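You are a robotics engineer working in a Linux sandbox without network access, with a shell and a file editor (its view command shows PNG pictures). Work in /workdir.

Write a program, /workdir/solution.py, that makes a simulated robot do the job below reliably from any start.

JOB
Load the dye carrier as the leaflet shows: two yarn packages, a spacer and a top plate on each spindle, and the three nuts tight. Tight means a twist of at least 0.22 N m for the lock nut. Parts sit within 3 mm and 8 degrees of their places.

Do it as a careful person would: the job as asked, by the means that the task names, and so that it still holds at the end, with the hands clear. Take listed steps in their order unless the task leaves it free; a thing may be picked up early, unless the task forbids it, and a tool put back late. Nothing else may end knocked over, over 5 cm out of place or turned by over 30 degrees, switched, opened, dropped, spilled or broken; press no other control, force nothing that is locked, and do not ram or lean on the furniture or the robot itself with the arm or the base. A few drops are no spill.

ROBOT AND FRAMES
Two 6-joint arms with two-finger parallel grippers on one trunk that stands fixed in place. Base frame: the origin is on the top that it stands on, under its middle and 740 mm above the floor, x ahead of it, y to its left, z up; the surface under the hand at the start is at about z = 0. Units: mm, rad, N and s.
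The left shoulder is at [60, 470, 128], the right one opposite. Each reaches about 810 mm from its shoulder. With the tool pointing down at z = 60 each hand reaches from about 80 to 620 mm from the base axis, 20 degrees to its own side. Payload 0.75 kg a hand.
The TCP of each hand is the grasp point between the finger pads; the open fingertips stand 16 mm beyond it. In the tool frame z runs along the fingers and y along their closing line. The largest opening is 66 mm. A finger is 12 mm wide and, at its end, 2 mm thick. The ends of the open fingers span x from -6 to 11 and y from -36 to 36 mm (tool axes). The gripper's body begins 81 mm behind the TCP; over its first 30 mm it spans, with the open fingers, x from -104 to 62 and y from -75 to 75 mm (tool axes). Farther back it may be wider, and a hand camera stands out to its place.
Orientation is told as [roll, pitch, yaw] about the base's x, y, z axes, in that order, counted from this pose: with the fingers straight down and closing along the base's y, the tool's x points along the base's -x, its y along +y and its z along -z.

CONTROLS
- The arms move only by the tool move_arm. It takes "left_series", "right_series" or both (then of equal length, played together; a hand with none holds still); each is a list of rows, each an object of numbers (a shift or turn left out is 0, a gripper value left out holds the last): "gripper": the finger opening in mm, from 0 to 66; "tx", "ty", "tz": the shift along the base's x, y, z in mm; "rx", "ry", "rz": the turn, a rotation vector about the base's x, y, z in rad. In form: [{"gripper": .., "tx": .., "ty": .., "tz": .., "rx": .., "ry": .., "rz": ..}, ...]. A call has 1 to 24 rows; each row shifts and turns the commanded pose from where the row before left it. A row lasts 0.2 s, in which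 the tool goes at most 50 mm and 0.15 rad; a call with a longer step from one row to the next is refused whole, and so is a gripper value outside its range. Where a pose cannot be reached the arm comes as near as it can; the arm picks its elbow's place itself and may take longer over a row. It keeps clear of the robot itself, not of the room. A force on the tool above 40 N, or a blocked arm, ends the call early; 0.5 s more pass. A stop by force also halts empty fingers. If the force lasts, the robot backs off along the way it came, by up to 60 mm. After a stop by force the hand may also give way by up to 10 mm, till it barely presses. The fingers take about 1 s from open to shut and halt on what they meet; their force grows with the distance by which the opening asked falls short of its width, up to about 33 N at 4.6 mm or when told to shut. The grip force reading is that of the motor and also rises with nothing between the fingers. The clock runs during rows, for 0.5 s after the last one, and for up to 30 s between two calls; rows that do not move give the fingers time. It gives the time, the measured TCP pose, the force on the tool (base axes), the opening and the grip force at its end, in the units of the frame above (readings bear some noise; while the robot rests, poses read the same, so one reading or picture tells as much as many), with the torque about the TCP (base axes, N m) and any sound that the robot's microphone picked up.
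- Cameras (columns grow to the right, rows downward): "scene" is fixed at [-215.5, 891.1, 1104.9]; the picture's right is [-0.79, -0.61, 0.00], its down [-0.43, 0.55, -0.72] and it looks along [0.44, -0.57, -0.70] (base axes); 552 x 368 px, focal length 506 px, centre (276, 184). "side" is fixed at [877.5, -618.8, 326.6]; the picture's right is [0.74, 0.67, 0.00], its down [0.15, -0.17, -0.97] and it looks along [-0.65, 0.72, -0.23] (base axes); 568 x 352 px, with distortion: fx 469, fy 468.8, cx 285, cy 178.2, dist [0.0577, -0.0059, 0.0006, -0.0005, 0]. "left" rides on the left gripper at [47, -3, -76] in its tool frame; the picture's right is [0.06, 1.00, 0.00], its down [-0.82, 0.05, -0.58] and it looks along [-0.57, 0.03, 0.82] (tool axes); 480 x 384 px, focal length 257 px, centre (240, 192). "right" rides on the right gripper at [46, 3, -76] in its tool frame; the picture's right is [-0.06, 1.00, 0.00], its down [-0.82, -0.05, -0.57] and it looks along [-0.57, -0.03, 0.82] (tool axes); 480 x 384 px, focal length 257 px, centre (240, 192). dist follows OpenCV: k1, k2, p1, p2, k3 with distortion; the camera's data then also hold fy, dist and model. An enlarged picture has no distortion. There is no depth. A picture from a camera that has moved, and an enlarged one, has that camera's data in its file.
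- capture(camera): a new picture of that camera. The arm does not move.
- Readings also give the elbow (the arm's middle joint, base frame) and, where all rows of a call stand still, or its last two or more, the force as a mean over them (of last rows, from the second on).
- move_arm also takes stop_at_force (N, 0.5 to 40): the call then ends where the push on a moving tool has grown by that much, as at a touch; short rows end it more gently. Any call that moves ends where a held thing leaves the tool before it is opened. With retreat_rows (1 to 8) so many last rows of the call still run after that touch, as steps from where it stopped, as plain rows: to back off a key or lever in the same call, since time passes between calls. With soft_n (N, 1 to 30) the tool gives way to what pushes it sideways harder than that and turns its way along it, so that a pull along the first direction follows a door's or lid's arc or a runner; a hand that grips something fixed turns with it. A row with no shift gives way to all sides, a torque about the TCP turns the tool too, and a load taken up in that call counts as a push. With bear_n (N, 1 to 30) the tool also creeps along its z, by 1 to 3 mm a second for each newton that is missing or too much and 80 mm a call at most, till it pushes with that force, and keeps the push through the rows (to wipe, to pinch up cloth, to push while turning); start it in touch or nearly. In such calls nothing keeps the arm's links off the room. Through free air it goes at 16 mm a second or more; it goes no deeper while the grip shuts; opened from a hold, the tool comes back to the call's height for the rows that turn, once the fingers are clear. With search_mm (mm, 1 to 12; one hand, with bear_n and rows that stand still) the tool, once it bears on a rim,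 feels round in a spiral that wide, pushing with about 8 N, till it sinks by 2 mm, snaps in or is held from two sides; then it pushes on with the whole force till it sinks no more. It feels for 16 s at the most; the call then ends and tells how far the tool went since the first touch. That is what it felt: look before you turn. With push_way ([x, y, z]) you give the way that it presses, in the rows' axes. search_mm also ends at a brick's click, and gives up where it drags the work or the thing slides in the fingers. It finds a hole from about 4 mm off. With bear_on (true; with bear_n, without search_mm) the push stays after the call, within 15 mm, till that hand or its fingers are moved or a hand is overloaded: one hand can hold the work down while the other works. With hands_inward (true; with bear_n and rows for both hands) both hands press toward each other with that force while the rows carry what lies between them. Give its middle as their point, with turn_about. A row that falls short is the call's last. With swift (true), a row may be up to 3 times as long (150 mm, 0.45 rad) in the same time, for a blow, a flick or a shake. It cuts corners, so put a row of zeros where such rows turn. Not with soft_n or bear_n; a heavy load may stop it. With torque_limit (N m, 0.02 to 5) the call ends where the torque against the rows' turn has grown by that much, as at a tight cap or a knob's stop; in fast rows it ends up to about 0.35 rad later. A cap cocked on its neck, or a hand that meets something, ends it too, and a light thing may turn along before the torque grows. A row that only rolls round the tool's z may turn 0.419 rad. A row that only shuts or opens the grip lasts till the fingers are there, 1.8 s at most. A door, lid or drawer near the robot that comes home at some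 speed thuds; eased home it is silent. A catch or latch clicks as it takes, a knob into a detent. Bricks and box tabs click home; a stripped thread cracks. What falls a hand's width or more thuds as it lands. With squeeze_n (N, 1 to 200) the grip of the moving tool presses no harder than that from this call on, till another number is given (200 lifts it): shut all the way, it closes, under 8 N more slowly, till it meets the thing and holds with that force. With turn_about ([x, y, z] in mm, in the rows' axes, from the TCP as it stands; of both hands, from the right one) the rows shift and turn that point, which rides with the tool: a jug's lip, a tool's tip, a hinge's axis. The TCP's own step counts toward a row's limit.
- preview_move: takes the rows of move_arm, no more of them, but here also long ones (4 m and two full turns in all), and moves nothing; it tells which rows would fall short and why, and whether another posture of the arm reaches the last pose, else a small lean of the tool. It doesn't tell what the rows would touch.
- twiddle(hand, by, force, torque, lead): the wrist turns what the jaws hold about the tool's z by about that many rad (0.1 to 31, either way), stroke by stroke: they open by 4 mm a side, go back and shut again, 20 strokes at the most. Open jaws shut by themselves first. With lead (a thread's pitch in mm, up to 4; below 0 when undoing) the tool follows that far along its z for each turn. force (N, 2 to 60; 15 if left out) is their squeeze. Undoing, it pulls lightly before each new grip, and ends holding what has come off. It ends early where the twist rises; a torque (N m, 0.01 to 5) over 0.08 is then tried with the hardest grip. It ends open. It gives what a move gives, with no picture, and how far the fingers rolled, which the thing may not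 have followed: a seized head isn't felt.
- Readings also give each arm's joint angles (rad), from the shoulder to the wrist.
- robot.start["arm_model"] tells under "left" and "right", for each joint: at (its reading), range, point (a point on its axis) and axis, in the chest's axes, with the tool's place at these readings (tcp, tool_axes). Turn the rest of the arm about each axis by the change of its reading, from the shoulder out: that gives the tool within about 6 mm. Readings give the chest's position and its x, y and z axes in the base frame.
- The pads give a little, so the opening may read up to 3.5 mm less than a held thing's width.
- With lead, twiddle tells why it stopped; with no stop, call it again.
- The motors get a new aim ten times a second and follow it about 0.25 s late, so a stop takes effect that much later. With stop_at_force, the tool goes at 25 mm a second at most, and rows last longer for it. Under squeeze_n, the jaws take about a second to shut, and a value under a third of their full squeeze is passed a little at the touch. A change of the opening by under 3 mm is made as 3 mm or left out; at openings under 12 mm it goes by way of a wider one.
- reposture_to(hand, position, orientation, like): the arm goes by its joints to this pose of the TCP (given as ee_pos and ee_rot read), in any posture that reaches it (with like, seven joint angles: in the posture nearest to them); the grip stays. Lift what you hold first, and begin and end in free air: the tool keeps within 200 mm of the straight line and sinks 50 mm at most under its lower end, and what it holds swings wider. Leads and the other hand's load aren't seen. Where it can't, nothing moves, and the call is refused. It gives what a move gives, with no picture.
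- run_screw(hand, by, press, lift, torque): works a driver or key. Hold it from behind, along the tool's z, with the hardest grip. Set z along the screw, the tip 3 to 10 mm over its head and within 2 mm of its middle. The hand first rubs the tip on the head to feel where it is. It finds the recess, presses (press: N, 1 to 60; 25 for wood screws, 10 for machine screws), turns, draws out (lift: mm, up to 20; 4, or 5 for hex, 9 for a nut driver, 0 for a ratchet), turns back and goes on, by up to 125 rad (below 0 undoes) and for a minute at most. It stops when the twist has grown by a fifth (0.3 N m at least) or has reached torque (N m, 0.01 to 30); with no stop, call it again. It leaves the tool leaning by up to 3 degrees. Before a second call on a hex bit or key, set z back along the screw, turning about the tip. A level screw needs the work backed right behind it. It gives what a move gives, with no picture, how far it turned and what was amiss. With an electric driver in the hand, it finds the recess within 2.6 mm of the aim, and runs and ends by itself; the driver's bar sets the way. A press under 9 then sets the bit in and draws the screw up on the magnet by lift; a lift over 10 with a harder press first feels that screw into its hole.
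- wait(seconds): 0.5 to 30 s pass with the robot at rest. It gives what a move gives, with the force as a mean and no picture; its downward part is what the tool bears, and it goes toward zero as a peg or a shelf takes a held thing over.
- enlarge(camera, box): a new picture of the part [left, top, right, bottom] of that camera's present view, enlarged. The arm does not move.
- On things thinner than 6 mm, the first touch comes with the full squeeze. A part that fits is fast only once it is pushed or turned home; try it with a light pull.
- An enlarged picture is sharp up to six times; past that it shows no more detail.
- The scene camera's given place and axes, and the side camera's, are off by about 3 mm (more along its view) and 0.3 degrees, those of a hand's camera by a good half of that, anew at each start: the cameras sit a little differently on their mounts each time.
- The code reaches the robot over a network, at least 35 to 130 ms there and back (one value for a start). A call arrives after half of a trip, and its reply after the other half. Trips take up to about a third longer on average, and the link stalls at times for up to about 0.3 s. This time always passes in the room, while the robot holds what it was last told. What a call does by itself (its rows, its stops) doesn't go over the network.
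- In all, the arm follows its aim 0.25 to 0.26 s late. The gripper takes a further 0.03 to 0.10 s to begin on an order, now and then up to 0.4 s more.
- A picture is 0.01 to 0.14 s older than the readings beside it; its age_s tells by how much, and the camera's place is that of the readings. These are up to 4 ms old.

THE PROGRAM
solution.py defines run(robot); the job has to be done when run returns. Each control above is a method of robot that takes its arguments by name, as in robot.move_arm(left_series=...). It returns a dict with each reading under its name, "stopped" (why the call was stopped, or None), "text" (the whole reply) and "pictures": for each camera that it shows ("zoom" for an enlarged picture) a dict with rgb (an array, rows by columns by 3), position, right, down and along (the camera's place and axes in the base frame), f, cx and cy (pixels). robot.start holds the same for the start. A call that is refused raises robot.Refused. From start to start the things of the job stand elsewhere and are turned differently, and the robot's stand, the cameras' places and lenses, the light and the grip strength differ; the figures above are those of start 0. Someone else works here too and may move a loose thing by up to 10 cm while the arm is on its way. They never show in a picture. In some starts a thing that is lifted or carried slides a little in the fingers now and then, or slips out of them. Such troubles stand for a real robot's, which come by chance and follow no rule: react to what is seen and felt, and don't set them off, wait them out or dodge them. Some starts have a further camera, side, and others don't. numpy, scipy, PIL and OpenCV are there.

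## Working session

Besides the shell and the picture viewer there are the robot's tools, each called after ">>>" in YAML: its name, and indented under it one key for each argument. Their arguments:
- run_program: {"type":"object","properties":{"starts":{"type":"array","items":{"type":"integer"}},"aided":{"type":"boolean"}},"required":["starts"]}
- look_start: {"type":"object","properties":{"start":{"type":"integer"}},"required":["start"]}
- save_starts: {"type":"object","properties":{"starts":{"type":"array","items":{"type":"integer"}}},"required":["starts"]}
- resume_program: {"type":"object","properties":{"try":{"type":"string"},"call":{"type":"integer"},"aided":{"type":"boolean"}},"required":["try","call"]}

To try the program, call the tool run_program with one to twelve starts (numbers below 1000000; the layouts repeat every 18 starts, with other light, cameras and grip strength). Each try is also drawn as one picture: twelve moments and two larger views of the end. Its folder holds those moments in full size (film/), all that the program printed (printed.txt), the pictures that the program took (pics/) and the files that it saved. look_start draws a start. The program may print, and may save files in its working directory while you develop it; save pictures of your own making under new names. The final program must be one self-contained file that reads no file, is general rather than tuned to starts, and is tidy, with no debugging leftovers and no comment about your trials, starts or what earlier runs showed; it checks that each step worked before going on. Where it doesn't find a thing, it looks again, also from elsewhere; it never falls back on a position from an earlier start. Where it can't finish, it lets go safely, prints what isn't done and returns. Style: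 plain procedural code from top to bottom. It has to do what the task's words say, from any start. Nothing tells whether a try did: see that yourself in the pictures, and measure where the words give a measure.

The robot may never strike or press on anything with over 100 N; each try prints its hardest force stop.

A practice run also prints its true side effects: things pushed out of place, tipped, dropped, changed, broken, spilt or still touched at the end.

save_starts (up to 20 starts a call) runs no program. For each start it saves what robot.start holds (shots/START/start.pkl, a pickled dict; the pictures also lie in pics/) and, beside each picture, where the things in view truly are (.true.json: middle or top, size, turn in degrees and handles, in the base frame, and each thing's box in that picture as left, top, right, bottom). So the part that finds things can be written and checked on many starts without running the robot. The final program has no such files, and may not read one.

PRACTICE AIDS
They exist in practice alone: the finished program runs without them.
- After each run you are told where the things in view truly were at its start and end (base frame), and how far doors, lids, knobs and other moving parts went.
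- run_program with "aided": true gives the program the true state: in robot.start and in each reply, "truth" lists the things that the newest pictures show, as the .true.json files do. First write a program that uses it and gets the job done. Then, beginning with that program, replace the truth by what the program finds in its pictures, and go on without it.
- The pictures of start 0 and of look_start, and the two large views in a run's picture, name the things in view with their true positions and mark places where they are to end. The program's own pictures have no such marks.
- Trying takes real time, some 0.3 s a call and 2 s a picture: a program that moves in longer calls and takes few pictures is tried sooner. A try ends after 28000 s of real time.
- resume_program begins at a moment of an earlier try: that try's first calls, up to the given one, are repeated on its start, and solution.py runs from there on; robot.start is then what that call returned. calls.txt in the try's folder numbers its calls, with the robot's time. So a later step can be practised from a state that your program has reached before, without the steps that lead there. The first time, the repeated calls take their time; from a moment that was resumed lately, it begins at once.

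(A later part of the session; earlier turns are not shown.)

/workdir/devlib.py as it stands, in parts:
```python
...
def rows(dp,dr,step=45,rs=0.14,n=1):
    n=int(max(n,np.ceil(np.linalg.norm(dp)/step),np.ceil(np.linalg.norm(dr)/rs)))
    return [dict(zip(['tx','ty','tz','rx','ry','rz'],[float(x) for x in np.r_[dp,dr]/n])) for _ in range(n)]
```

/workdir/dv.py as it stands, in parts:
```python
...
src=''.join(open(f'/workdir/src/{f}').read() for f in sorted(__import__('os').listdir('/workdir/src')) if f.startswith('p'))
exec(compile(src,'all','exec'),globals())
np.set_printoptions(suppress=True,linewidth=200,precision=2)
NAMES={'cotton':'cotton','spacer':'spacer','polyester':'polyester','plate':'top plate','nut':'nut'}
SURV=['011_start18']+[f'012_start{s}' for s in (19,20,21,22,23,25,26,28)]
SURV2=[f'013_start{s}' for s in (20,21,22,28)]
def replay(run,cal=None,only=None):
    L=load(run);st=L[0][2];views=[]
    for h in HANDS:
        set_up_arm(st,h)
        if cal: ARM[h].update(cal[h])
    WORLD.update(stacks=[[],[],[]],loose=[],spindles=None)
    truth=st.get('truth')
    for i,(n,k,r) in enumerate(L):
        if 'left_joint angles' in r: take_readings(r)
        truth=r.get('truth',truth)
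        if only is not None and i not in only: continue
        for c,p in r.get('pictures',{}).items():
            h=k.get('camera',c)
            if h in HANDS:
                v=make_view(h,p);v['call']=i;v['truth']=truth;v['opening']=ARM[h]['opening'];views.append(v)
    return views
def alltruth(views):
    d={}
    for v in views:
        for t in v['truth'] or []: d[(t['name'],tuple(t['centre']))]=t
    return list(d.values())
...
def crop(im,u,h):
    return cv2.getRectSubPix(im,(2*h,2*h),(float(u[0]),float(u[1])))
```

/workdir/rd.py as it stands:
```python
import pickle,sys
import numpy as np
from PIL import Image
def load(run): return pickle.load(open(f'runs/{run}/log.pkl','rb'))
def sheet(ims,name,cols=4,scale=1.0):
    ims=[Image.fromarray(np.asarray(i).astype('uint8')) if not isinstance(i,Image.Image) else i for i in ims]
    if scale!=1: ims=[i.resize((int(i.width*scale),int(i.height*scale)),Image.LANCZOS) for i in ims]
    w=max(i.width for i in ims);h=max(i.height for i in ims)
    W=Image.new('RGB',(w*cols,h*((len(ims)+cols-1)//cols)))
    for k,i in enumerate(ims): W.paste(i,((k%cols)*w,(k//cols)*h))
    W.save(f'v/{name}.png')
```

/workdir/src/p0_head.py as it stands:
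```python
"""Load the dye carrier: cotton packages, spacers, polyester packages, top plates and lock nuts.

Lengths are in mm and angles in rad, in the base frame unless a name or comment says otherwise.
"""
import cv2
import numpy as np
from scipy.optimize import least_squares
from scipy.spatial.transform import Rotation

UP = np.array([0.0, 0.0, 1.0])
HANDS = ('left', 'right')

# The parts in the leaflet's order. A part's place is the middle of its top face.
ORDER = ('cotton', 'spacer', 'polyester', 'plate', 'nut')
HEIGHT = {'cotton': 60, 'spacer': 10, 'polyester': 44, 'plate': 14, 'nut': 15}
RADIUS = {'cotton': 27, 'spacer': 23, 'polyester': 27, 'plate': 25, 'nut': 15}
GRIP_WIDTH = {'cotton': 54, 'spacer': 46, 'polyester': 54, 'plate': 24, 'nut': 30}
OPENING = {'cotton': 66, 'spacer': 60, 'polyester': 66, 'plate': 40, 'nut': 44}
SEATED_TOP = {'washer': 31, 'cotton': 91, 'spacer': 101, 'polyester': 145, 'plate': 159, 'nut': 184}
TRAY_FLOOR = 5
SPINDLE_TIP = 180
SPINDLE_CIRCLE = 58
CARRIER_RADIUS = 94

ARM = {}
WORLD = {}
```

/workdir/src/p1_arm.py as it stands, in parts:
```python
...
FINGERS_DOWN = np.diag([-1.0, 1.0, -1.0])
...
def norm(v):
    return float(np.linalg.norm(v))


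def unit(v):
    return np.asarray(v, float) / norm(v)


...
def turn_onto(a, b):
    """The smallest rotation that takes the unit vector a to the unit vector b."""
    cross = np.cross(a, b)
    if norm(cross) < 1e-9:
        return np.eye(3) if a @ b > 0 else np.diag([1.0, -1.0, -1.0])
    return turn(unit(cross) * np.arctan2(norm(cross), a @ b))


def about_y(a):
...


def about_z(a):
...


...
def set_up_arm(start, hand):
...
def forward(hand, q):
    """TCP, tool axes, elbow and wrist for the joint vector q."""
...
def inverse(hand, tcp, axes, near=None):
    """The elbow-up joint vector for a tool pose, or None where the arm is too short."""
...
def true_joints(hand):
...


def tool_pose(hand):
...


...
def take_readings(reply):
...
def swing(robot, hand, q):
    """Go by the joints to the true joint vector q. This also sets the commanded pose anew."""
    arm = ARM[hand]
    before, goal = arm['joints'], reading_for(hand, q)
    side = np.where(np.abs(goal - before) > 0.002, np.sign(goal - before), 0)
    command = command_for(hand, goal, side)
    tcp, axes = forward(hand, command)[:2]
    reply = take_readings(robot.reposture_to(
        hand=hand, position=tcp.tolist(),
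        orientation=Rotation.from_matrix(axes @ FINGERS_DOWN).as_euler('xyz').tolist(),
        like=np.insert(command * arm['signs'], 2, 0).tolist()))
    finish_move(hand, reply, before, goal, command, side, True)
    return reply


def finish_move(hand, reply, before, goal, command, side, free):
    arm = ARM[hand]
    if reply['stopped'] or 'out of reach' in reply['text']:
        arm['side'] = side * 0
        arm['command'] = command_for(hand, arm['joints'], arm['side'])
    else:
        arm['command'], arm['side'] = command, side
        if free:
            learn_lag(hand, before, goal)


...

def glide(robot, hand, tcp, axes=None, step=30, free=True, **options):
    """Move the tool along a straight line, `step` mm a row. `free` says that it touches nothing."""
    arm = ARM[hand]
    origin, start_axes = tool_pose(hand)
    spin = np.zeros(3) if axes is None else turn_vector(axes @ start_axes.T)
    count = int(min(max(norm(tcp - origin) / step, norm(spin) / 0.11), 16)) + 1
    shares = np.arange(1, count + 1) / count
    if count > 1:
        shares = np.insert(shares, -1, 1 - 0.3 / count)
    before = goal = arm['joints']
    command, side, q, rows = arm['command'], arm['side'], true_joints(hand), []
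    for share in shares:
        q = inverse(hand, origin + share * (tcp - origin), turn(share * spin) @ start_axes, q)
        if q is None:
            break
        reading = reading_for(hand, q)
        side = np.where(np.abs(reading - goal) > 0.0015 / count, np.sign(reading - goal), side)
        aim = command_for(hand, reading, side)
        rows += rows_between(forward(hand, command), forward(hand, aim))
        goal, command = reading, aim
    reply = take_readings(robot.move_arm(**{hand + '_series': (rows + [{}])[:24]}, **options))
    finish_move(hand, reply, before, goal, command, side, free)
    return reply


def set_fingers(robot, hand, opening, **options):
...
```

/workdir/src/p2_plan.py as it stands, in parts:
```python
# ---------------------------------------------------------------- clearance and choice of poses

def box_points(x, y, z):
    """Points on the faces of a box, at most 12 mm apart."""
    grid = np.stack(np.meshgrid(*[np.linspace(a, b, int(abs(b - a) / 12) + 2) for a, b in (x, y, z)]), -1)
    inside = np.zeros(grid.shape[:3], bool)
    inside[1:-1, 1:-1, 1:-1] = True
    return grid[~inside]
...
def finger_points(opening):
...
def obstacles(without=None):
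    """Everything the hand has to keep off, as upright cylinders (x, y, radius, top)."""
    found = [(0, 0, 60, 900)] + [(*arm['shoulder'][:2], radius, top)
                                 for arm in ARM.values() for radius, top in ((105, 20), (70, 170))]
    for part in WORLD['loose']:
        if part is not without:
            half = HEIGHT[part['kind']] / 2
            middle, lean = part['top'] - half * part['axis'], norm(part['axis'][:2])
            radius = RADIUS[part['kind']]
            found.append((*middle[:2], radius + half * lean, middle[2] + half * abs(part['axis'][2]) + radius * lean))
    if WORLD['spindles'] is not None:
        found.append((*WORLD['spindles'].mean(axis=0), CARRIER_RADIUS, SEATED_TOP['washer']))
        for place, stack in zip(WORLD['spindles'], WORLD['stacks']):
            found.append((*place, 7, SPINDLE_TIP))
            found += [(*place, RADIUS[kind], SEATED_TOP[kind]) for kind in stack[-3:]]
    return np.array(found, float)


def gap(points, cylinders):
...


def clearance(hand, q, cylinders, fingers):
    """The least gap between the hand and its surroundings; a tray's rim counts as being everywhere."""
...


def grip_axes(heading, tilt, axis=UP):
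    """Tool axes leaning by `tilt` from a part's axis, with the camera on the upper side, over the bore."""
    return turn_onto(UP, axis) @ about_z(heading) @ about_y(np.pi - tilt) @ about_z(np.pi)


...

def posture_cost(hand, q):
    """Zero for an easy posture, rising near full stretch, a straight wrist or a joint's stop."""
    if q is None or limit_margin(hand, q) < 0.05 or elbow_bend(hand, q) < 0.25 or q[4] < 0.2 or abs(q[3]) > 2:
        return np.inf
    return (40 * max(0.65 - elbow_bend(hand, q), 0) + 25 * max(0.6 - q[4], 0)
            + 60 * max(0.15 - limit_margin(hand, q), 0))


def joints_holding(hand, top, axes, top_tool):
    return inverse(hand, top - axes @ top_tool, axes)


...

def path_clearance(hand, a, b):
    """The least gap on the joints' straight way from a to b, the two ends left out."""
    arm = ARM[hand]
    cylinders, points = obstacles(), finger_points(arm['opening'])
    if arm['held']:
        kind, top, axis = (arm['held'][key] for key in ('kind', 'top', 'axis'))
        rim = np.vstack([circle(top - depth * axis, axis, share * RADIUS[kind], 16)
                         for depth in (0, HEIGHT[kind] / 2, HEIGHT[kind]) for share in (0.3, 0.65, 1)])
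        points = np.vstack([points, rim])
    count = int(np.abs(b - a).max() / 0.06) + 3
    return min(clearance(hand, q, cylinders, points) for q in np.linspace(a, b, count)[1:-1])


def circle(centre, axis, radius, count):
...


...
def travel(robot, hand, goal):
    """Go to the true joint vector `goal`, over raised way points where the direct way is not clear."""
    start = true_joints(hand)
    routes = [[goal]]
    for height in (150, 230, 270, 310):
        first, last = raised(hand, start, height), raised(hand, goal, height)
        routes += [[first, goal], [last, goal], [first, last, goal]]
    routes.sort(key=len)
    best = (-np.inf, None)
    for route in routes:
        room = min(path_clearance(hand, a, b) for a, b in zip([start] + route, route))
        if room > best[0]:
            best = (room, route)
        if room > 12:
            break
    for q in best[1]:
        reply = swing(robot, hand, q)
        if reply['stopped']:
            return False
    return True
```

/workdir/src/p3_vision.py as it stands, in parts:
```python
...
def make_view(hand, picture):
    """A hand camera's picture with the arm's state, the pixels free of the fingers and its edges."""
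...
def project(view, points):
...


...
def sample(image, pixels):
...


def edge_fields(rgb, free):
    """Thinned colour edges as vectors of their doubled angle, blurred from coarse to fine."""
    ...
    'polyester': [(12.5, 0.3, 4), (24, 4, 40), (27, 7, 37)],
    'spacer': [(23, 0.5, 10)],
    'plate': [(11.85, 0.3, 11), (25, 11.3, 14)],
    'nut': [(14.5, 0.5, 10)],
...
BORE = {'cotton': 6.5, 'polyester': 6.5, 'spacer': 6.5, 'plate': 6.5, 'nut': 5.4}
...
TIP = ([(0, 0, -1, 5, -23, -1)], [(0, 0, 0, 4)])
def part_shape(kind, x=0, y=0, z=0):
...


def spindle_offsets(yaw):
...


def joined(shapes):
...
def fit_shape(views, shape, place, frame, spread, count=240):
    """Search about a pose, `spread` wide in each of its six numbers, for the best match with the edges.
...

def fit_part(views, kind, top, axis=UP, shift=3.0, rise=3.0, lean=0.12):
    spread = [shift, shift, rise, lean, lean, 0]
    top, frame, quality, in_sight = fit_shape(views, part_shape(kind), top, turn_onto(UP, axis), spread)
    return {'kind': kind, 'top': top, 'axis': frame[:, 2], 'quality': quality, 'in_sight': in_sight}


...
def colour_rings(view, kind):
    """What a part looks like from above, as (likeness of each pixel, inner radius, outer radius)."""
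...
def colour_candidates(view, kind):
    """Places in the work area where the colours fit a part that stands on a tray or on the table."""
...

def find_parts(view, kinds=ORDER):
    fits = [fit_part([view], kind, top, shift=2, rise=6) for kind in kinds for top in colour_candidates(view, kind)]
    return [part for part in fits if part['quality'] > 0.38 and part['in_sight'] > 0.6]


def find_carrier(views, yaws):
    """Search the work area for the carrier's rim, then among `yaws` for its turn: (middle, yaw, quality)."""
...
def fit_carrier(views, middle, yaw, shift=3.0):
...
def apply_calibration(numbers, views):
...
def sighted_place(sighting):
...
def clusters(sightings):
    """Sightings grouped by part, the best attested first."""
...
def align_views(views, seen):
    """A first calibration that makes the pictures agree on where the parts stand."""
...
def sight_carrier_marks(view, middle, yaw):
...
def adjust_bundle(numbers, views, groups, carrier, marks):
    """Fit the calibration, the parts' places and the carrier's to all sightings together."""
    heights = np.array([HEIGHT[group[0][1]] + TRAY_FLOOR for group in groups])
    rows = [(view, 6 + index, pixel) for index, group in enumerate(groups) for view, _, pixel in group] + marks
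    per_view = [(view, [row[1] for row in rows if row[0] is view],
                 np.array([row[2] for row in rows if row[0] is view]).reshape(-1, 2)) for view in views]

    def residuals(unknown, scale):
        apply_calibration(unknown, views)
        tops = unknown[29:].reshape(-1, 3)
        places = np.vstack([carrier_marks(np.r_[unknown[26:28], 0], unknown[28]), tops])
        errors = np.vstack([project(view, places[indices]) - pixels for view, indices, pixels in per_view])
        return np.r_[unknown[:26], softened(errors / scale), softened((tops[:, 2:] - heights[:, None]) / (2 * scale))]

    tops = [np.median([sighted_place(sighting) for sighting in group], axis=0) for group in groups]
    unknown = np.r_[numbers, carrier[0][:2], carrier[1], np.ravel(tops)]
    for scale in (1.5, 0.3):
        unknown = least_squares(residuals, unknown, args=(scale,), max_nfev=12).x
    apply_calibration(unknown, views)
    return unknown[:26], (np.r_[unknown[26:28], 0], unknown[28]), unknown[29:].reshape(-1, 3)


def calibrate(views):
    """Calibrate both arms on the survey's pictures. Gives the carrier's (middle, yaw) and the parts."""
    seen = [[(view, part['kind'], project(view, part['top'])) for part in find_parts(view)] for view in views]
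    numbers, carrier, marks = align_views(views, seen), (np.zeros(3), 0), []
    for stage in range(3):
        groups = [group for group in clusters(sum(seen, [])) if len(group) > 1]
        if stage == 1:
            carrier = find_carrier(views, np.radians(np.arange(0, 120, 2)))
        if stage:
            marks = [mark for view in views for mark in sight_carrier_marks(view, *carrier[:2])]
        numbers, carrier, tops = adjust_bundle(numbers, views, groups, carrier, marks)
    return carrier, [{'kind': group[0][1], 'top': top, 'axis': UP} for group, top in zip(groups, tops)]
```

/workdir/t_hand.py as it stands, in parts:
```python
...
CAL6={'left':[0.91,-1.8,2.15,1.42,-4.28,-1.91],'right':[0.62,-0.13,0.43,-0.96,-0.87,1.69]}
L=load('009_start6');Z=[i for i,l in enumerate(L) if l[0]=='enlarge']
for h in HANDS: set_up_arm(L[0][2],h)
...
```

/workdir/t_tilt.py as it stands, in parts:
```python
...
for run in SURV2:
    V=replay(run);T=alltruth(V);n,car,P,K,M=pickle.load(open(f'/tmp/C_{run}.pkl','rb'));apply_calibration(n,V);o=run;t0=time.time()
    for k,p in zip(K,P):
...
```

```bash
cd /workdir; cat > t_nut.py <<'E'
from dv import *
S=[];ims=[]
for run in SURV2:
    V=replay(run);T=alltruth(V);n,car,P,K,M=pickle.load(open(f'/tmp/C_{run}.pkl','rb'));apply_calibration(n,V)
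    for k,p in zip(K,P):
        t=min([t for t in T if NAMES[k] in t['name']],key=lambda t:norm(t['centre']-p))
        if t['tilt']<1 and norm(t['centre']-p)<45:
            W=[v for v in V if sample(v['free'],project(v,p[None])).min()==1]
            f=fit_part(W,k,p,shift=1,rise=1,lean=.001);S.append((k,W,f['top']))
for k,r in (('nut',14.5),('spacer',23),('plate',25),('cotton',27),('polyester',27)):
    o=k+':'
    for d in {'nut':range(5,16),'spacer':range(6,13),'plate':range(10,17),'cotton':range(49,60),'polyester':range(33,44)}[k]:
        tot=cnt=0
        for kk,W,p in S:
            if kk==k:
                for v in W:
                    e=v['eye']-p
                    if norm(e[:2])/e[2]<.45: continue
                    sh=([(0,0,-1,r,-d,-d+.01),(0,0,-1,r,-d+.01,-d+.02)],[]);rim=circle(np.zeros(3),UP,1,40);rim=rim[rim@unit(e*[1,1,0])>.6]
                    u=project(v,p+r*rim-d*UP);w=project(v,p+r*rim-d*UP+.1*np.cross(UP,rim))-u;a=2*np.arctan2(w[:,1],w[:,0]);f=sample(v['edges'][1.0],u)[0]
                    tot-=f[:,0]@np.cos(a)+f[:,1]@np.sin(a);cnt+=len(a)
        o+=' %d:%.2f'%(d,tot/cnt)
    print(o)
L=load('009_start6');Z=[i for i,l in enumerate(L) if l[0]=='capture']
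from PIL import Image
for k,W,p in S:
    if k=='nut':
        v=max(W,key=lambda v:norm((v['eye']-p)[:2])/norm(v['eye']-p)**2);ims.append(cv2.resize(crop(v['rgb'],project(v,p),24),(288,288),interpolation=cv2.INTER_CUBIC).clip(0,255))
sheet(ims,'s',6)
E
python3 t_nut.py
```

```text
nut: 5:0.53 6:0.47 7:0.42 8:0.39 9:0.36 10:0.33 11:0.29 12:0.25 13:0.21 14:0.17 15:0.14
spacer: 6:0.64 7:0.70 8:0.74 9:0.74 10:0.69 11:0.61 12:0.50
plate: 10:0.75 11:0.79 12:0.78 13:0.70 14:0.58 15:0.46 16:0.34
cotton: 49:0.42 50:0.51 51:0.59 52:0.65 53:0.68 54:0.67 55:0.63 56:0.56 57:0.48 58:0.41 59:0.35
polyester: 33:0.40 34:0.51 35:0.60 36:0.68 37:0.72 38:0.70 39:0.64 40:0.56 41:0.47 42:0.39 43:0.33
```

View /workdir/v/s.png

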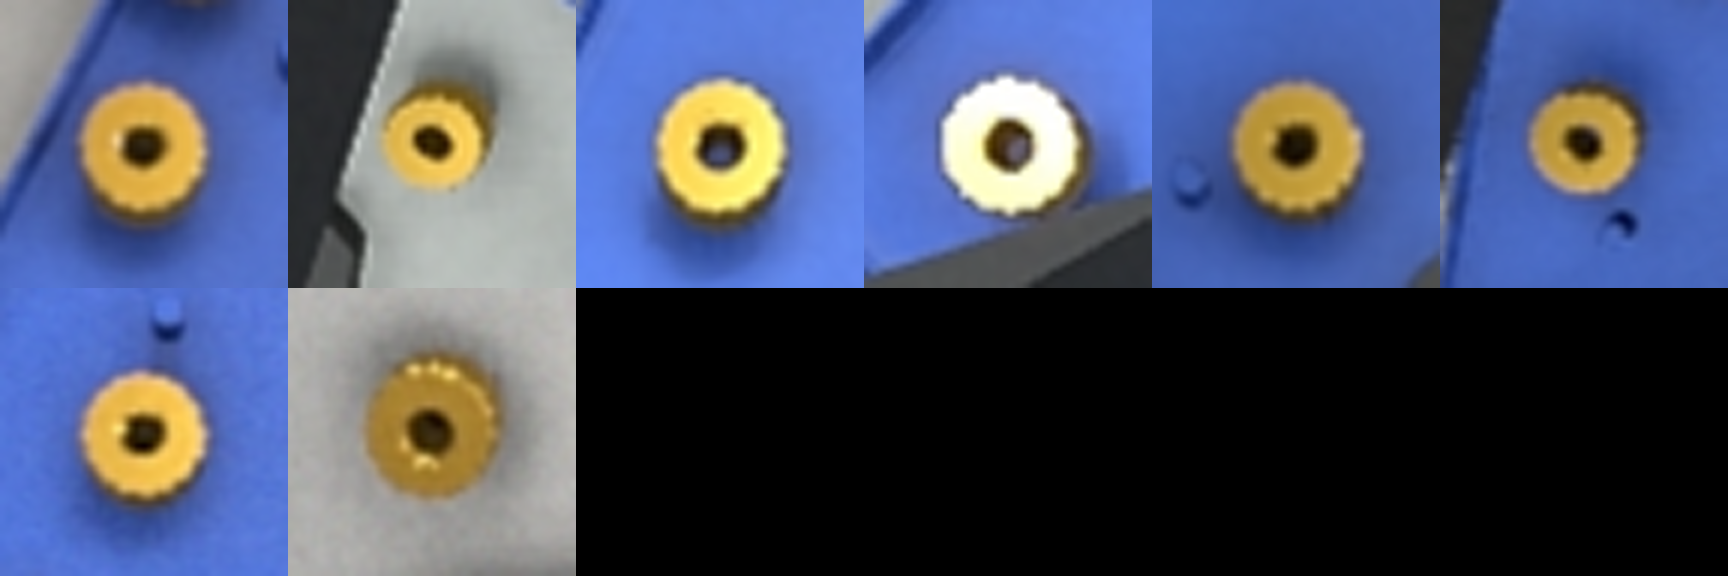

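```bash
cd /workdir; python3 - <<'E'
s=open('src/p1_arm.py').read()
s=s.replace('''    """Go by the joints to the true joint vector q. This also sets the commanded pose anew."""''','''    """Go by the joints to the true joint vector q, and tell whether the arm got there."""''')
s=s.replace('''    reply = take_readings(robot.reposture_to(
        hand=hand, position=tcp.tolist(),
        orientation=Rotation.from_matrix(axes @ FINGERS_DOWN).as_euler('xyz').tolist(),
        like=np.insert(command * arm['signs'], 2, 0).tolist()))
    finish_move(hand, reply, before, goal, command, side, True)
    return reply
''','''    try:
        reply = take_readings(robot.reposture_to(
            hand=hand, position=tcp.tolist(),
            orientation=Rotation.from_matrix(axes @ FINGERS_DOWN).as_euler('xyz').tolist(),
            like=np.insert(command * arm['signs'], 2, 0).tolist()))
    except robot.Refused as refusal:
        note('refused', hand, tcp, refusal)
        return False
    finish_move(hand, reply, before, goal, command, side, True)
    return not reply['stopped']
''')
s=s.replace('''def glide(robot, hand, tcp, axes=None, step=30, free=True, **options):''','''def glide(robot, hand, tcp, axes=None, step=30, free=True, opening=None):''')
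s=s.replace('''    reply = take_readings(robot.move_arm(**{hand + '_series': (rows + [{}])[:24]}, **options))
    finish_move(hand, reply, before, goal, command, side, free)
    return reply
''','''    if opening is not None:
        rows.insert(0, {'gripper': opening})
    reply = take_readings(robot.move_arm(**{hand + '_series': (rows + [{}])[:24]}))
    finish_move(hand, reply, before, goal, command, side, free)
    return not reply['stopped']
''')
s=s.replace('''    if reply['stopped'] or 'out of reach' in reply['text']:
''','''    if reply['stopped'] or 'out of reach' in reply['text']:
        note('STOP', hand, reply['stopped'], reply['text'][:300])
''')
open('src/p1_arm.py','w').write(s)

s=open('src/p0_head.py').read()
s=s.replace("OPENING = {'cotton': 66, 'spacer': 60, 'polyester': 66, 'plate': 40, 'nut': 44}","OPENING = {'cotton': 66, 'spacer': 56, 'polyester': 66, 'plate': 36, 'nut': 40}")
s=s.replace("GRIP_WIDTH = {'cotton': 54, 'spacer': 46, 'polyester': 54, 'plate': 24, 'nut': 30}","GRIP_WIDTH = {'cotton': 52.3, 'spacer': 44.4, 'polyester': 52.3, 'plate': 22.8, 'nut': 28.5}")
open('src/p0_head.py','w').write(s)

s=open('src/p3_vision.py').read()
s=s.replace("(25, 11.3, 14)","(25, 11, 12.5)").replace("(23, 0.5, 10)","(23, 0.5, 9.5)")
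a=s.index('def calibrate')
s=s[:a]+'''def calibrate(views, seen):
    """Calibrate both arms on the survey's pictures. Gives the carrier's middle and yaw, or None."""
    if sum(map(len, seen)) < 20:
        return None
    numbers, carrier, marks = align_views(views, seen), (np.zeros(3), 0), []
    for stage in range(3):
        groups = [group for group in clusters(sum(seen, [])) if len(group) > 1]
        if stage == 1:
            carrier = find_carrier(views, np.radians(np.arange(0, 120, 2)))
            if carrier[2] < 0.2:
                return None
        if stage:
            marks = [mark for view in views for mark in sight_carrier_marks(view, *carrier[:2])]
        numbers, carrier = adjust_bundle(numbers, views, groups, carrier, marks)
    return carrier
'''
s=s.replace(", unknown[28]), unknown[29:].reshape(-1, 3)",", unknown[28])")
s=s.replace('''def find_parts(view, kinds=ORDER):
    fits = [fit_part([view], kind, top, shift=2, rise=6) for kind in kinds for top in colour_candidates(view, kind)]
    return [part for part in fits if part['quality'] > 0.38 and part['in_sight'] > 0.6]
''','''def sight_parts(view):
    """The loose parts in a picture, as sightings (view, kind, pixel of the top's middle)."""
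    fits = [fit_part([view], kind, top, shift=2, rise=6, count=120)
            for kind in ORDER if missing(kind) for top in colour_candidates(view, kind)]
    return [(view, part['kind'], project(view, part['top']))
            for part in fits if part['quality'] > 0.38 and part['in_sight'] > 0.6]


def missing(kind):
    return sum(kind not in stack for stack in WORLD['stacks'])
''')
s=s.replace('''rise=3.0, lean=0.12):
    spread = [shift, shift, rise, lean, lean, 0]
    top, frame, quality, in_sight = fit_shape(views, part_shape(kind), top, turn_onto(UP, axis), spread)''','''rise=3.0, lean=0.12, count=240):
    spread = [shift, shift, rise, lean, lean, 0]
    top, frame, quality, in_sight = fit_shape(views, part_shape(kind), top, turn_onto(UP, axis), spread, count)''')
open('src/p3_vision.py','w').write(s)

s=open('src/p2_plan.py').read()
s=s.replace('''    found = [(0, 0, 60, 900)] + [(*arm['shoulder'][:2], radius, top)
                                 for arm in ARM.values() for radius, top in ((105, 20), (70, 170))]
''','''    found = [(0, 0, 60, 900)] + WORLD['clutter']
    found += [(*arm['shoulder'][:2], radius, top) for arm in ARM.values() for radius, top in ((105, 20), (70, 170))]
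''')
a=s.index('def grip_axes');b=s.index('def posture_cost')
s=s[:a]+'''def planned_grip(kind, tilt):
    """A part's top and axis in the tool frame, for a tool that leans so that its camera is over the bore."""
    if kind in ('cotton', 'polyester'):
        along, depth = max(47 / np.tan(tilt) - 76, -8), 12
    else:
        along, depth = 11, {'spacer': 0.5, 'plate': 0.5, 'nut': 3}[kind]
    axis = np.array([np.sin(tilt), 0, -np.cos(tilt)])
    return {'kind': kind, 'top': np.array([0, 0, along]) + depth * axis, 'axis': axis}


def pose_holding(grip, top, heading, axis=UP):
    """The tool pose that has the gripped part's top and axis there, the fingers pointing along `heading`."""
    upright = turn_onto(grip['axis'], UP)
    axes = turn_onto(UP, axis) @ about_z(heading - np.arctan2(upright[1, 2], upright[0, 2])) @ upright
    return top - axes @ grip['top'], axes


def pose_over_part(grip, part, heading, height, back=0):
    top = part['top'] + height * part['axis'] - back * about_z(heading)[:, 0]
    return pose_holding(grip, top, heading, part['axis'])


def pose_over_spindle(grip, index, heading, gap):
    return pose_holding(grip, np.r_[WORLD['spindles'][index], SPINDLE_TIP + gap + HEIGHT[grip['kind']]], heading)


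'''+s[b:]
a=s.index('def joints_holding');b=s.index('def path_clearance')
s=s[:a]+'''def shunning(heading, shunned):
    return sum(40 * max(np.cos(heading - other), 0) ** 12 for other in shunned)


def plan_release(hand, grip, index, shunned=()):
    """The best way to bring a part down on a spindle: (cost, heading, height of its top at release)."""
    kind, place = grip['kind'], WORLD['spindles'][index]
    outward = np.arctan2(*(place - ARM[hand]['shoulder'][:2])[::-1])
    cylinders, fingers = obstacles(), finger_points(OPENING[kind])
    own = np.hypot(*(cylinders[:, :2] - place).T) < 1
    cylinders = cylinders[~own | (cylinders[:, 2] < 10)]
    best = (np.inf, None, None)
    for swerve in np.radians([10, 14, 20, 28, 36, 44, 52, 60]):
        for heading in (outward + swerve, outward - swerve):
            cost = posture_cost(hand, inverse(hand, *pose_over_spindle(grip, index, heading, HOVER)))
            cost += 4 * swerve + shunning(heading, shunned)
            for height in np.arange(SEATED_TOP[kind], SPINDLE_TIP + HEIGHT[kind] - 8, 5):
                if cost + 0.25 * (height - SEATED_TOP[kind]) >= best[0]:
                    break
                q = inverse(hand, *pose_holding(grip, np.r_[place, height], heading))
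                if posture_cost(hand, q) < np.inf and clearance(hand, q, cylinders, fingers) > 7:
                    best = (cost + 0.25 * (height - SEATED_TOP[kind]), heading, height)
    return best


def plan_grasp(hand, grip, part, wrist_roll):
    """The best heading to grip a part from: (cost, heading)."""
    cylinders, fingers = obstacles(part), finger_points(OPENING[part['kind']])
    best = (np.inf, None)
    for heading in np.radians(np.arange(0, 360, 7.5)):
        way = [inverse(hand, *pose_over_part(grip, part, heading, *offset)) for offset in ((0,), (LIFT,), FIRST_LOOK)]
        cost = max(posture_cost(hand, q) for q in way)
        if cost == np.inf or np.ptp(way, axis=0)[5] > 1:
            continue
        q = way[0]
        cost += 1.2 * abs(q[5] - wrist_roll) + 2 * abs(q[3]) + shunning(heading, part.get('shunned', ()))
        cost += 0.3 * max(forward(hand, q)[3][0] - max(part['top'][0], 380), 0)
        if cost < best[0]:
            room = min(clearance(hand, q, cylinders, fingers) for q in way)
            cost += 2 * max(12 - room, 0) if room > 3 else np.inf
            best = min(best, (cost, heading), key=lambda choice: choice[0])
    return best


def plan_transfer(kind, index):
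    """The cheapest way to take a loose part to a spindle: (cost, hand, part, grip, heading of the grasp)."""
    best = (np.inf, None, None, None, None)
    for hand in HANDS:
        side = np.sign(ARM[hand]['shoulder'][1])
        for tilt in (30, 33, 36, 39, 42):
            grip = planned_grip(kind, np.radians(tilt))
            cost, heading, height = plan_release(hand, grip, index)
            cost += 0.7 * (tilt - 30)
            for part in WORLD['loose']:
                across = 10 * (side * part['top'][1] < 0)
                if part['kind'] == kind and cost + across < best[0]:
                    q = inverse(hand, *pose_holding(grip, np.r_[WORLD['spindles'][index], height], heading))
                    extra, grasp = plan_grasp(hand, grip, part, q[5])
                    if cost + across + extra < best[0]:
                        best = (cost + across + extra, hand, part, grip, grasp)
    return best


'''+s[b:]
s=s.replace('''    for q in best[1]:
        reply = swing(robot, hand, q)
        if reply['stopped']:
            return False
    return True
''','''    note('travel', hand, len(best[1]), best[0])
    return best[0] > 0 and all(swing(robot, hand, q) for q in best[1])
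''')
s=s.replace('''# ---------------------------------------------------------------- clearance and choice of poses
''','''# ---------------------------------------------------------------- clearance and choice of poses

LIFT = 70
FIRST_LOOK = (75, 35)
HOVER = 14

''')
open('src/p2_plan.py','w').write(s)
E
cat > src/p4_measure.py <<'E'


# ---------------------------------------------------------------- keeping track of things

def look(robot, hand, box=None):
    if box is None:
        return make_view(hand, robot.capture(camera=hand)['pictures'][hand])
    return make_view(hand, robot.enlarge(camera=hand, box=box)['pictures']['zoom'])


def settle(robot):
    take_readings(robot.wait(seconds=0.5))


def in_sight(view, point):
    return sample(view['free'], project(view, point[None])).min() == 1


def set_carrier(middle, yaw):
    WORLD['carrier'] = (middle, yaw)
    WORLD['spindles'] = (middle + spindle_offsets(yaw))[:, :2]


def map_loose_parts(views, seen):
    """Keep the best attested parts of each kind, as many as the carrier still lacks."""
    found = []
    for group in clusters(sum(seen, [])):
        top = np.median([sighted_place(sighting) for sighting in group], axis=0)
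        if norm((top - WORLD['carrier'][0])[:2]) > CARRIER_RADIUS:
            part = fit_part([view for view in views if in_sight(view, top)] or [group[0][0]], group[0][1], top, rise=4)
            found.append((part['quality'] * min(len(group), 3), part))
            note('  seen', part['kind'], len(group), part['top'], part['axis'], part['quality'])
    ranked = [part for _, part in sorted(found, key=lambda entry: -entry[0]) if part['quality'] > 0.3]
    WORLD['loose'] = [part for kind in ORDER
                      for part in [part for part in ranked if part['kind'] == kind][:missing(kind)]]


def map_table(views):
    """Note where the cloth lies, as obstacles, and which spots of the table are bare."""
    grid = np.stack(np.broadcast_arrays(np.arange(60, 600, 15.0)[:, None], np.arange(-660, 660, 15), 10), axis=-1)
    looks = cloth = tray = 0
    for view in views:
        red, green, blue = view['rgb'].transpose(2, 0, 1)
        pixels = project(view, grid)
        looks += sample(view['free'], pixels)
        cloth += sample(view['free'] * ((green > 1.4 * red + 5) & (green > 0.85 * blue)), pixels)
        tray += sample(view['free'] * (blue > 1.3 * np.maximum(red, green)), pixels)
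    cloth, tray = cloth > 0.6 * looks + 0.1, tray > 0.4 * looks + 0.1
    WORLD['clutter'] = [(x, y, 15, 60) for x, y, _ in grid[cloth]]
    WORLD['bare'] = grid[cv2.erode(np.uint8((looks > 0.9) & ~cloth & ~tray), np.ones((7, 7))) > 0][:, :2]


def colour_fits(view, part):
    image, _, outer = colour_rings(view, part['kind'])[0]
    pixels = project(view, circle(part['top'], part['axis'], min(outer - 1, 17), 36))
    free = sample(view['free'], pixels)
    return (sample(image, pixels) * free).sum() > 0.5 * max(free.sum(), 8)


def refit(views, part, shifts, least_quality):
    """The part as the pictures show it near where it is expected, or None."""
    fit = max((fit_part(views, part['kind'], part['top'], part['axis'], shift, shift, 0.02 + 0.025 * shift)
               for shift in shifts), key=lambda fit: fit['quality'])
    note('  refit', part['kind'], fit['top'] - part['top'], fit['axis'], fit['quality'], colour_fits(views[-1], fit))
    return fit if fit['quality'] > least_quality and colour_fits(views[-1], fit) else None


def held_part(hand, tool=None):
    """The part in the hand, placed in the base frame."""
    tcp, axes = tool or tool_pose(hand)
    held = ARM[hand]['held']
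    return {'kind': held['kind'], 'top': tcp + axes @ held['top'], 'axis': axes @ held['axis']}


def held_bottom(hand):
    part = held_part(hand)
    return part['top'] - HEIGHT[part['kind']] * part['axis']


def measure_held(views, shifts=(1.5, 5)):
    """Find how the part sits in the fingers now. False if it isn't seen there."""
    hand, (tcp, axes) = views[-1]['hand'], views[-1]['tool']
    fit = refit(views, held_part(hand, (tcp, axes)), shifts, 0.28)
    if fit:
        ARM[hand]['held'].update(top=axes.T @ (fit['top'] - tcp), axis=axes.T @ fit['axis'])
    return bool(fit)


def tip_through_bore(view, index):
    """Where the spindle's tip is seen through the bore of the held part, or None."""
    part = held_part(view['hand'], view['tool'])
    window = view['free'].copy()
    for depth in (1, HEIGHT[part['kind']] - 1):
        rim = circle(part['top'] - depth * part['axis'], part['axis'], BORE[part['kind']] - 0.3, 40)
        window *= cv2.fillConvexPoly(np.zeros_like(window), np.round(project(view, rim)).astype(np.int32), 1)
    through = [dict(view, free=window, edges=edge_fields(view['rgb'], window))]
    below = [part_shape(kind, z=SEATED_TOP[kind] - SPINDLE_TIP) for kind in WORLD['stacks'][index][-1:]]
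    expected = np.r_[WORLD['spindles'][index], SPINDLE_TIP]
    tip = fit_shape(through, joined([TIP] + below), expected, np.eye(3), [3, 3, 2, 0.005, 0.005, 0], 600)[0]
    rings = ([], [(0, 0, 0, 4), (0, 0, -1, 5)])
    _, _, quality, share = fit_shape(through, rings, tip, np.eye(3), [0.2, 0.2, 1, 0, 0, 0], 80)
    note('  tip', tip - expected, quality, share)
    return tip if quality > 0.3 and share > 0.25 else None
E
cat > src/p5_job.py <<'E'


# ---------------------------------------------------------------- looking round
# Poses for either hand: x, distance to its own side, z, heading toward the middle and tilt in degrees.

SURVEY = [(210, 320, 260, 0, -15), (290, 270, 290, -60, -35), (360, 390, 290, -60, -35),
          (310, 90, 320, -75, -25), (160, 150, 320, -90, -35), (310, 290, 260, -135, -35)]
PARKED = (250, 470, 260, 0, 0)


def posture(hand, pose, shift=(0, 0)):
    x, y, z, heading, tilt = pose
    side = np.sign(ARM[hand]['shoulder'][1])
    axes = about_z(-side * np.radians(heading)) @ about_y(np.pi - np.radians(tilt))
    return inverse(hand, np.array([x + shift[0], side * (y + shift[1]), z], float), axes)


def park(robot, hand):
    goal = posture(hand, PARKED)
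    return np.abs(true_joints(hand) - goal).max() < 0.15 or travel(robot, hand, goal)


def survey(robot):
    """Pictures of the table from each empty hand; every new survey is taken from other places."""
    shift = [(0, 0), (35, 25), (25, -30), (-10, 45)][WORLD['surveys'] % 4]
    WORLD['surveys'] += 1
    views = []
    for hand, other in (HANDS[::-1], HANDS):
        if not ARM[hand]['held'] and park(robot, other):
            if ARM[hand]['opening'] < 62:
                set_fingers(robot, hand, 66)
            for pose in SURVEY:
                if travel(robot, hand, posture(hand, pose, shift)):
                    settle(robot)
                    views.append(look(robot, hand))
    return views


def first_survey(robot):
    views = [make_view(hand, robot.start['pictures'][hand]) for hand in HANDS]
    seen = [sight_parts(view) for view in views]
    for _ in range(3):
        more = survey(robot)
        views, seen = views + more, seen + [sight_parts(view) for view in more]
        carrier = calibrate(views, seen)
        if carrier:
            set_carrier(*carrier)
            map_loose_parts(views, seen)
            map_table(views)
            note('cal', *[(np.degrees(arm['offsets']), arm['mount'][:3], arm['backlash']) for arm in ARM.values()])
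            note('carrier', carrier, len(WORLD['clutter']), len(WORLD['bare']))
            return True
    return False


def survey_again(robot):
    """Find the carrier anew, and the loose parts too if both hands are free to look."""
    views = survey(robot)
    if views:
        middle, yaw, quality = find_carrier(views, WORLD['carrier'][1] + np.radians(np.arange(-58, 60, 2)))
        note('again', middle, yaw, quality)
        if quality > 0.2:
            set_carrier(middle, yaw)
        if len({view['hand'] for view in views}) == 2:
            map_loose_parts(views, [sight_parts(view) for view in views])


# ---------------------------------------------------------------- moving a part

def holds(hand):
    held = ARM[hand]['held']
    return bool(held) and abs(ARM[hand]['opening'] - GRIP_WIDTH[held['kind']]) < 3


def let_go(robot, hand, kind, height):
    """Open the fingers and take the hand straight up to that height."""
    set_fingers(robot, hand, max(OPENING[kind], min(ARM[hand]['opening'] + 10, 66)))
    ARM[hand]['held'] = None
    tcp = tool_pose(hand)[0]
    glide(robot, hand, np.r_[tcp[:2], max(height, tcp[2] + 15)])


def pick_up(robot, hand, part, grip, heading):
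    """Take a loose part. Gives 'done', 'again' to try from another side, or 'gone' if it isn't there."""
    kind = part['kind']
    part.setdefault('shunned', []).append(heading)
    if not travel(robot, hand, inverse(hand, *pose_over_part(grip, part, heading, *FIRST_LOOK))):
        return 'again'
    set_fingers(robot, hand, 66)
    views = []
    for shifts, height, opening in (((2, 5), 27, None), ((1.5,), 0, OPENING[kind])):
        views.append(look(robot, hand))
        fit = refit(views, part, shifts, 0.3)
        if not fit:
            glide(robot, hand, *pose_over_part(grip, part, heading, LIFT))
            return 'gone'
        part.update(fit)
        tcp, axes = pose_over_part(grip, part, heading, height)
        if posture_cost(hand, inverse(hand, tcp, axes)) == np.inf:
            return 'again'
        glide(robot, hand, tcp, axes, step=30 if height else 9, opening=opening)
    note('  at', tool_pose(hand)[0] - tcp)
    if 1.5 < norm(tool_pose(hand)[0] - tcp) < 5:
        glide(robot, hand, tcp, axes, free=False)
        note('  at', tool_pose(hand)[0] - tcp)
    if norm(tool_pose(hand)[0] - tcp) < 3.5:
        set_fingers(robot, hand, 0)
        ARM[hand]['held'] = dict(grip)
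        note('  width', ARM[hand]['opening'])
    if not holds(hand):
        let_go(robot, hand, kind, tcp[2] + LIFT)
        return 'again'
    WORLD['loose'] = [other for other in WORLD['loose'] if other is not part]
    glide(robot, hand, tcp + LIFT * UP, axes, step=20)
    if holds(hand) and measure_held([look(robot, hand)]):
        return 'done'
    if holds(hand):
        glide(robot, hand, tcp, axes, step=12, free=False)
    let_go(robot, hand, kind, tcp[2] + LIFT)
    return 'gone'


def put_down(robot, hand):
    """Stand the held part on a bare spot of the table and let go."""
    grip, shoulder, cylinders = ARM[hand]['held'], ARM[hand]['shoulder'][:2], obstacles()
    kind, fingers = grip['kind'], finger_points(66)
    spots = sorted(WORLD['bare'], key=lambda spot: norm(spot - (250, 0.5 * shoulder[1])))
    for spot in [spot for spot in spots if gap(np.r_[spot, 0][None], cylinders) > 55]:
        for swerve in (0.3, -0.3, 0.8, -0.8):
            heading = np.arctan2(*(spot - shoulder)[::-1]) + swerve
            tcp, axes = pose_holding(grip, np.r_[spot, HEIGHT[kind] + 1], heading)
            way = [inverse(hand, tcp + height * UP, axes) for height in (0, LIFT)]
            if all(posture_cost(hand, q) < 10 and clearance(hand, q, cylinders, fingers) > 3 for q in way):
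                if travel(robot, hand, way[1]):
                    glide(robot, hand, tcp, axes, step=12, free=False)
                    let_go(robot, hand, kind, tcp[2] + LIFT)
                    WORLD['loose'].append({'kind': kind, 'top': np.r_[spot, HEIGHT[kind]], 'axis': UP})
                    return True
    return False


def line_up(robot, hand, index, heading):
    """Bring the held part's bore over the spindle's tip. False if the part or the tip isn't seen."""
    for _ in range(7):
        glide(robot, hand, *pose_over_spindle(ARM[hand]['held'], index, heading, 6), step=8)
        views = [look(robot, hand)]
        if not holds(hand) or not measure_held(views):
            return False
        u, v = np.clip(project(views[0], held_part(hand)['top']), (80, 64), (400, 320)).astype(int).tolist()
        views.append(look(robot, hand, [u - 80, v - 64, u + 80, v + 64]))
        tip = tip_through_bore(views[1], index) if measure_held(views, (0.6,)) else None
        if tip is None:
            return False
        middle, yaw = WORLD['carrier']
        set_carrier(middle + np.r_[tip[:2] - WORLD['spindles'][index], 0], yaw)
        miss, lean = norm((held_bottom(hand) - tip)[:2]), norm(held_part(hand)['axis'][:2])
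        note('  miss', held_bottom(hand) - tip, np.degrees(lean))
        if miss < 0.9 and lean * HEIGHT[ARM[hand]['held']['kind']] < 1.2:
            return True
    return miss < 1.8


def thread_on(robot, hand, index):
    """Lower the held part over the spindle's tip, and draw back if it lands on the tip instead."""
    (tcp, axes), bottom = tool_pose(hand), held_bottom(hand)
    aim = np.r_[WORLD['spindles'][index], SPINDLE_TIP - (10 if ARM[hand]['held']['kind'] == 'nut' else 12)]
    glide(robot, hand, np.r_[tcp[:2], tcp[2] + aim[2] - bottom[2]], axes, step=5, free=False)
    note('  entry', held_bottom(hand) - aim, ARM[hand]['force'])
    if holds(hand) and measure_held([look(robot, hand)]) and held_bottom(hand)[2] < SPINDLE_TIP - 5:
        note('  entry', held_bottom(hand) - aim)
        return True
    glide(robot, hand, tcp + 5 * UP, axes)
    return False


def lower_and_release(robot, hand, height):
    part = held_part(hand)
    tcp, axes = tool_pose(hand)
    way_down = part['top'][2] - height - 1
    if way_down > 2:
        glide(robot, hand, tcp - way_down * UP, axes, step=9, free=False)
        note('  low', tool_pose(hand)[0] - tcp + way_down * UP, ARM[hand]['force'], ARM[hand]['opening'])
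    let_go(robot, hand, part['kind'], SPINDLE_TIP + 35)


def check_seated(robot, hand, kind, index):
    """Look down the spindle: is the part in its place? This also keeps track of the carrier."""
    view = look(robot, hand)
    WORLD['stacks'][index].append(kind)
    middle, yaw, quality = fit_carrier([view], *WORLD['carrier'], shift=4)
    note('  carrier', middle - WORLD['carrier'][0], np.degrees(yaw - WORLD['carrier'][1]), quality)
    if quality > 0.25:
        set_carrier(middle, yaw)
    seat = np.r_[WORLD['spindles'][index], SEATED_TOP[kind]]
    fit = refit([view], {'kind': kind, 'top': seat, 'axis': UP}, (1.5, 4), 0.25)
    if fit and abs(fit['top'][2] - seat[2]) < 6:
        return True
    WORLD['stacks'][index].pop()
    return False


def place(robot, hand, index):
    """Put the held part on a spindle. False if it is lost, has to be gripped anew or isn't seated."""
    kind, shunned = ARM[hand]['held']['kind'], []
    for _ in range(5):
        cost, heading, height = plan_release(hand, ARM[hand]['held'], index, shunned)
        note(' release', cost, heading, height)
        if cost == np.inf or not holds(hand):
            break
        if not travel(robot, hand, inverse(hand, *pose_over_spindle(ARM[hand]['held'], index, heading, HOVER))):
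            shunned.append(heading)
        elif line_up(robot, hand, index, heading):
            if thread_on(robot, hand, index):
                lower_and_release(robot, hand, height)
                return check_seated(robot, hand, kind, index)
        elif holds(hand):
            survey_again(robot)
            park(robot, HANDS[hand == 'left'])
    if not (holds(hand) and put_down(robot, hand)):
        set_fingers(robot, hand, 66)
        ARM[hand]['held'] = None
    return False


def load(robot, kind, index):
    for _ in range(7):
        cost, hand, part, grip, heading = plan_transfer(kind, index)
        note('LOAD', kind, index, cost, hand, part and part['top'], grip and np.degrees(np.arcsin(grip['axis'][0])), heading)
        outcome = 'gone'
        if hand and park(robot, HANDS[hand == 'left']):
            outcome = pick_up(robot, hand, part, grip, heading)
        note(' pick', outcome)
        if outcome == 'done' and place(robot, hand, index):
            return True
        if outcome != 'again':
            survey_again(robot)
    return False


def do_job(robot):
    """Gives what is left undone, or None."""
    if not first_survey(robot):
        return 'the carrier and its parts were not found'
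    for kind in ORDER:
        for index in range(3):
            if not load(robot, kind, index):
                return f'{missing(kind)} {kind} and all that comes after it'
    return None


def run(robot):
    WORLD.update(stacks=[[], [], []], loose=[], clutter=[], bare=[], spindles=None, surveys=0)
    for hand in HANDS:
        set_up_arm(robot.start, hand)
    undone = do_job(robot)
    for hand in HANDS:
        park(robot, hand)
    print('Not done: ' + undone if undone else 'The carrier is loaded and the three nuts are tight.')
E
cat > src/x_log.py <<'E'


import time, pickle, copy, traceback
np.set_printoptions(suppress=True,linewidth=250,precision=2)
class Log:
    def __init__(s,robot):
        s.r=robot; s.log=[('start',{},robot.start)]; s.start=robot.start; s.Refused=robot.Refused; s.t=0; s.states={}
    def __getattr__(s,n):
        def f(**k):
            r=getattr(s.r,n)(**k); s.log.append((n,k,r)); s.t=r.get('t') or s.t
            if n=='capture': s.states[len(s.log)-1]=copy.deepcopy((ARM,WORLD))
            return r
        return f
    def save(s):
        pickle.dump(s.log,open('log.pkl','wb'));pickle.dump(s.states,open('states.pkl','wb'))
LOG=[]
def note(*a):
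    print('%3d %3.0f'%(len(LOG[0].log)-1,LOG[0].t) if LOG else '',*['%.2f'%x if isinstance(x,(float,np.floating)) else x for x in a],flush=True)
real_run=run
def run(robot):
    robot=Log(robot);LOG[:]=[robot]
    try: real_run(robot)
    except Exception: traceback.print_exc(file=__import__('sys').stdout)
    finally: robot.save();print('cpu',time.process_time())
E
sed -i "s/^exec(compile/note=lambda *a:print(*a) if VERB else None\nVERB=0\nexec(compile/; s/spindles=None)/spindles=None,clutter=[],bare=[],surveys=0)/" dv.py
cat > build.sh <<'E'
#!/bin/bash
# dev build: all parts + logging (+ extra files)
cd /workdir/src; cat p*.py "$@" x_log.py > ../solution.py; cd ..; python3 -c "import solution"
E
./build.sh; cat > t_first.py <<'E'
import dv
from dv import *
dv.VERB=1
V=replay('013_start21');t0=time.time()
seen=[sight_parts(v) for v in V];print(time.time()-t0);car=calibrate(V,seen);print(time.time()-t0);set_carrier(*car);map_loose_parts(V,seen);map_table(V);print(len(WORLD['clutter']),len(WORLD['bare']),time.time()-t0)
for k in ORDER:
    t0=time.time();p=plan_transfer(k,0);print(k,p[0],p[1],p[4],time.time()-t0)
im=np.zeros((700,1400,3),np.uint8)
for x,y in WORLD['bare']: cv2.circle(im,(int(700-y),int(700-x)),4,(200,200,200),-1)
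for x,y,r,t in obstacles(): cv2.circle(im,(int(700-y),int(700-x)),int(r),(0,255,0),1)
sheet([im],'s',1,.6)
E
python3 t_first.py
```

```text
Traceback (most recent call last):
  File "/workdir/t_first.py", line 4, in <module>
    V=replay('013_start21');t0=time.time()
  File "/workdir/dv.py", line 13, in replay
    L=load(run);st=L[0][2];views=[]
TypeError: load() missing 2 required positional arguments: 'kind' and 'index'
```

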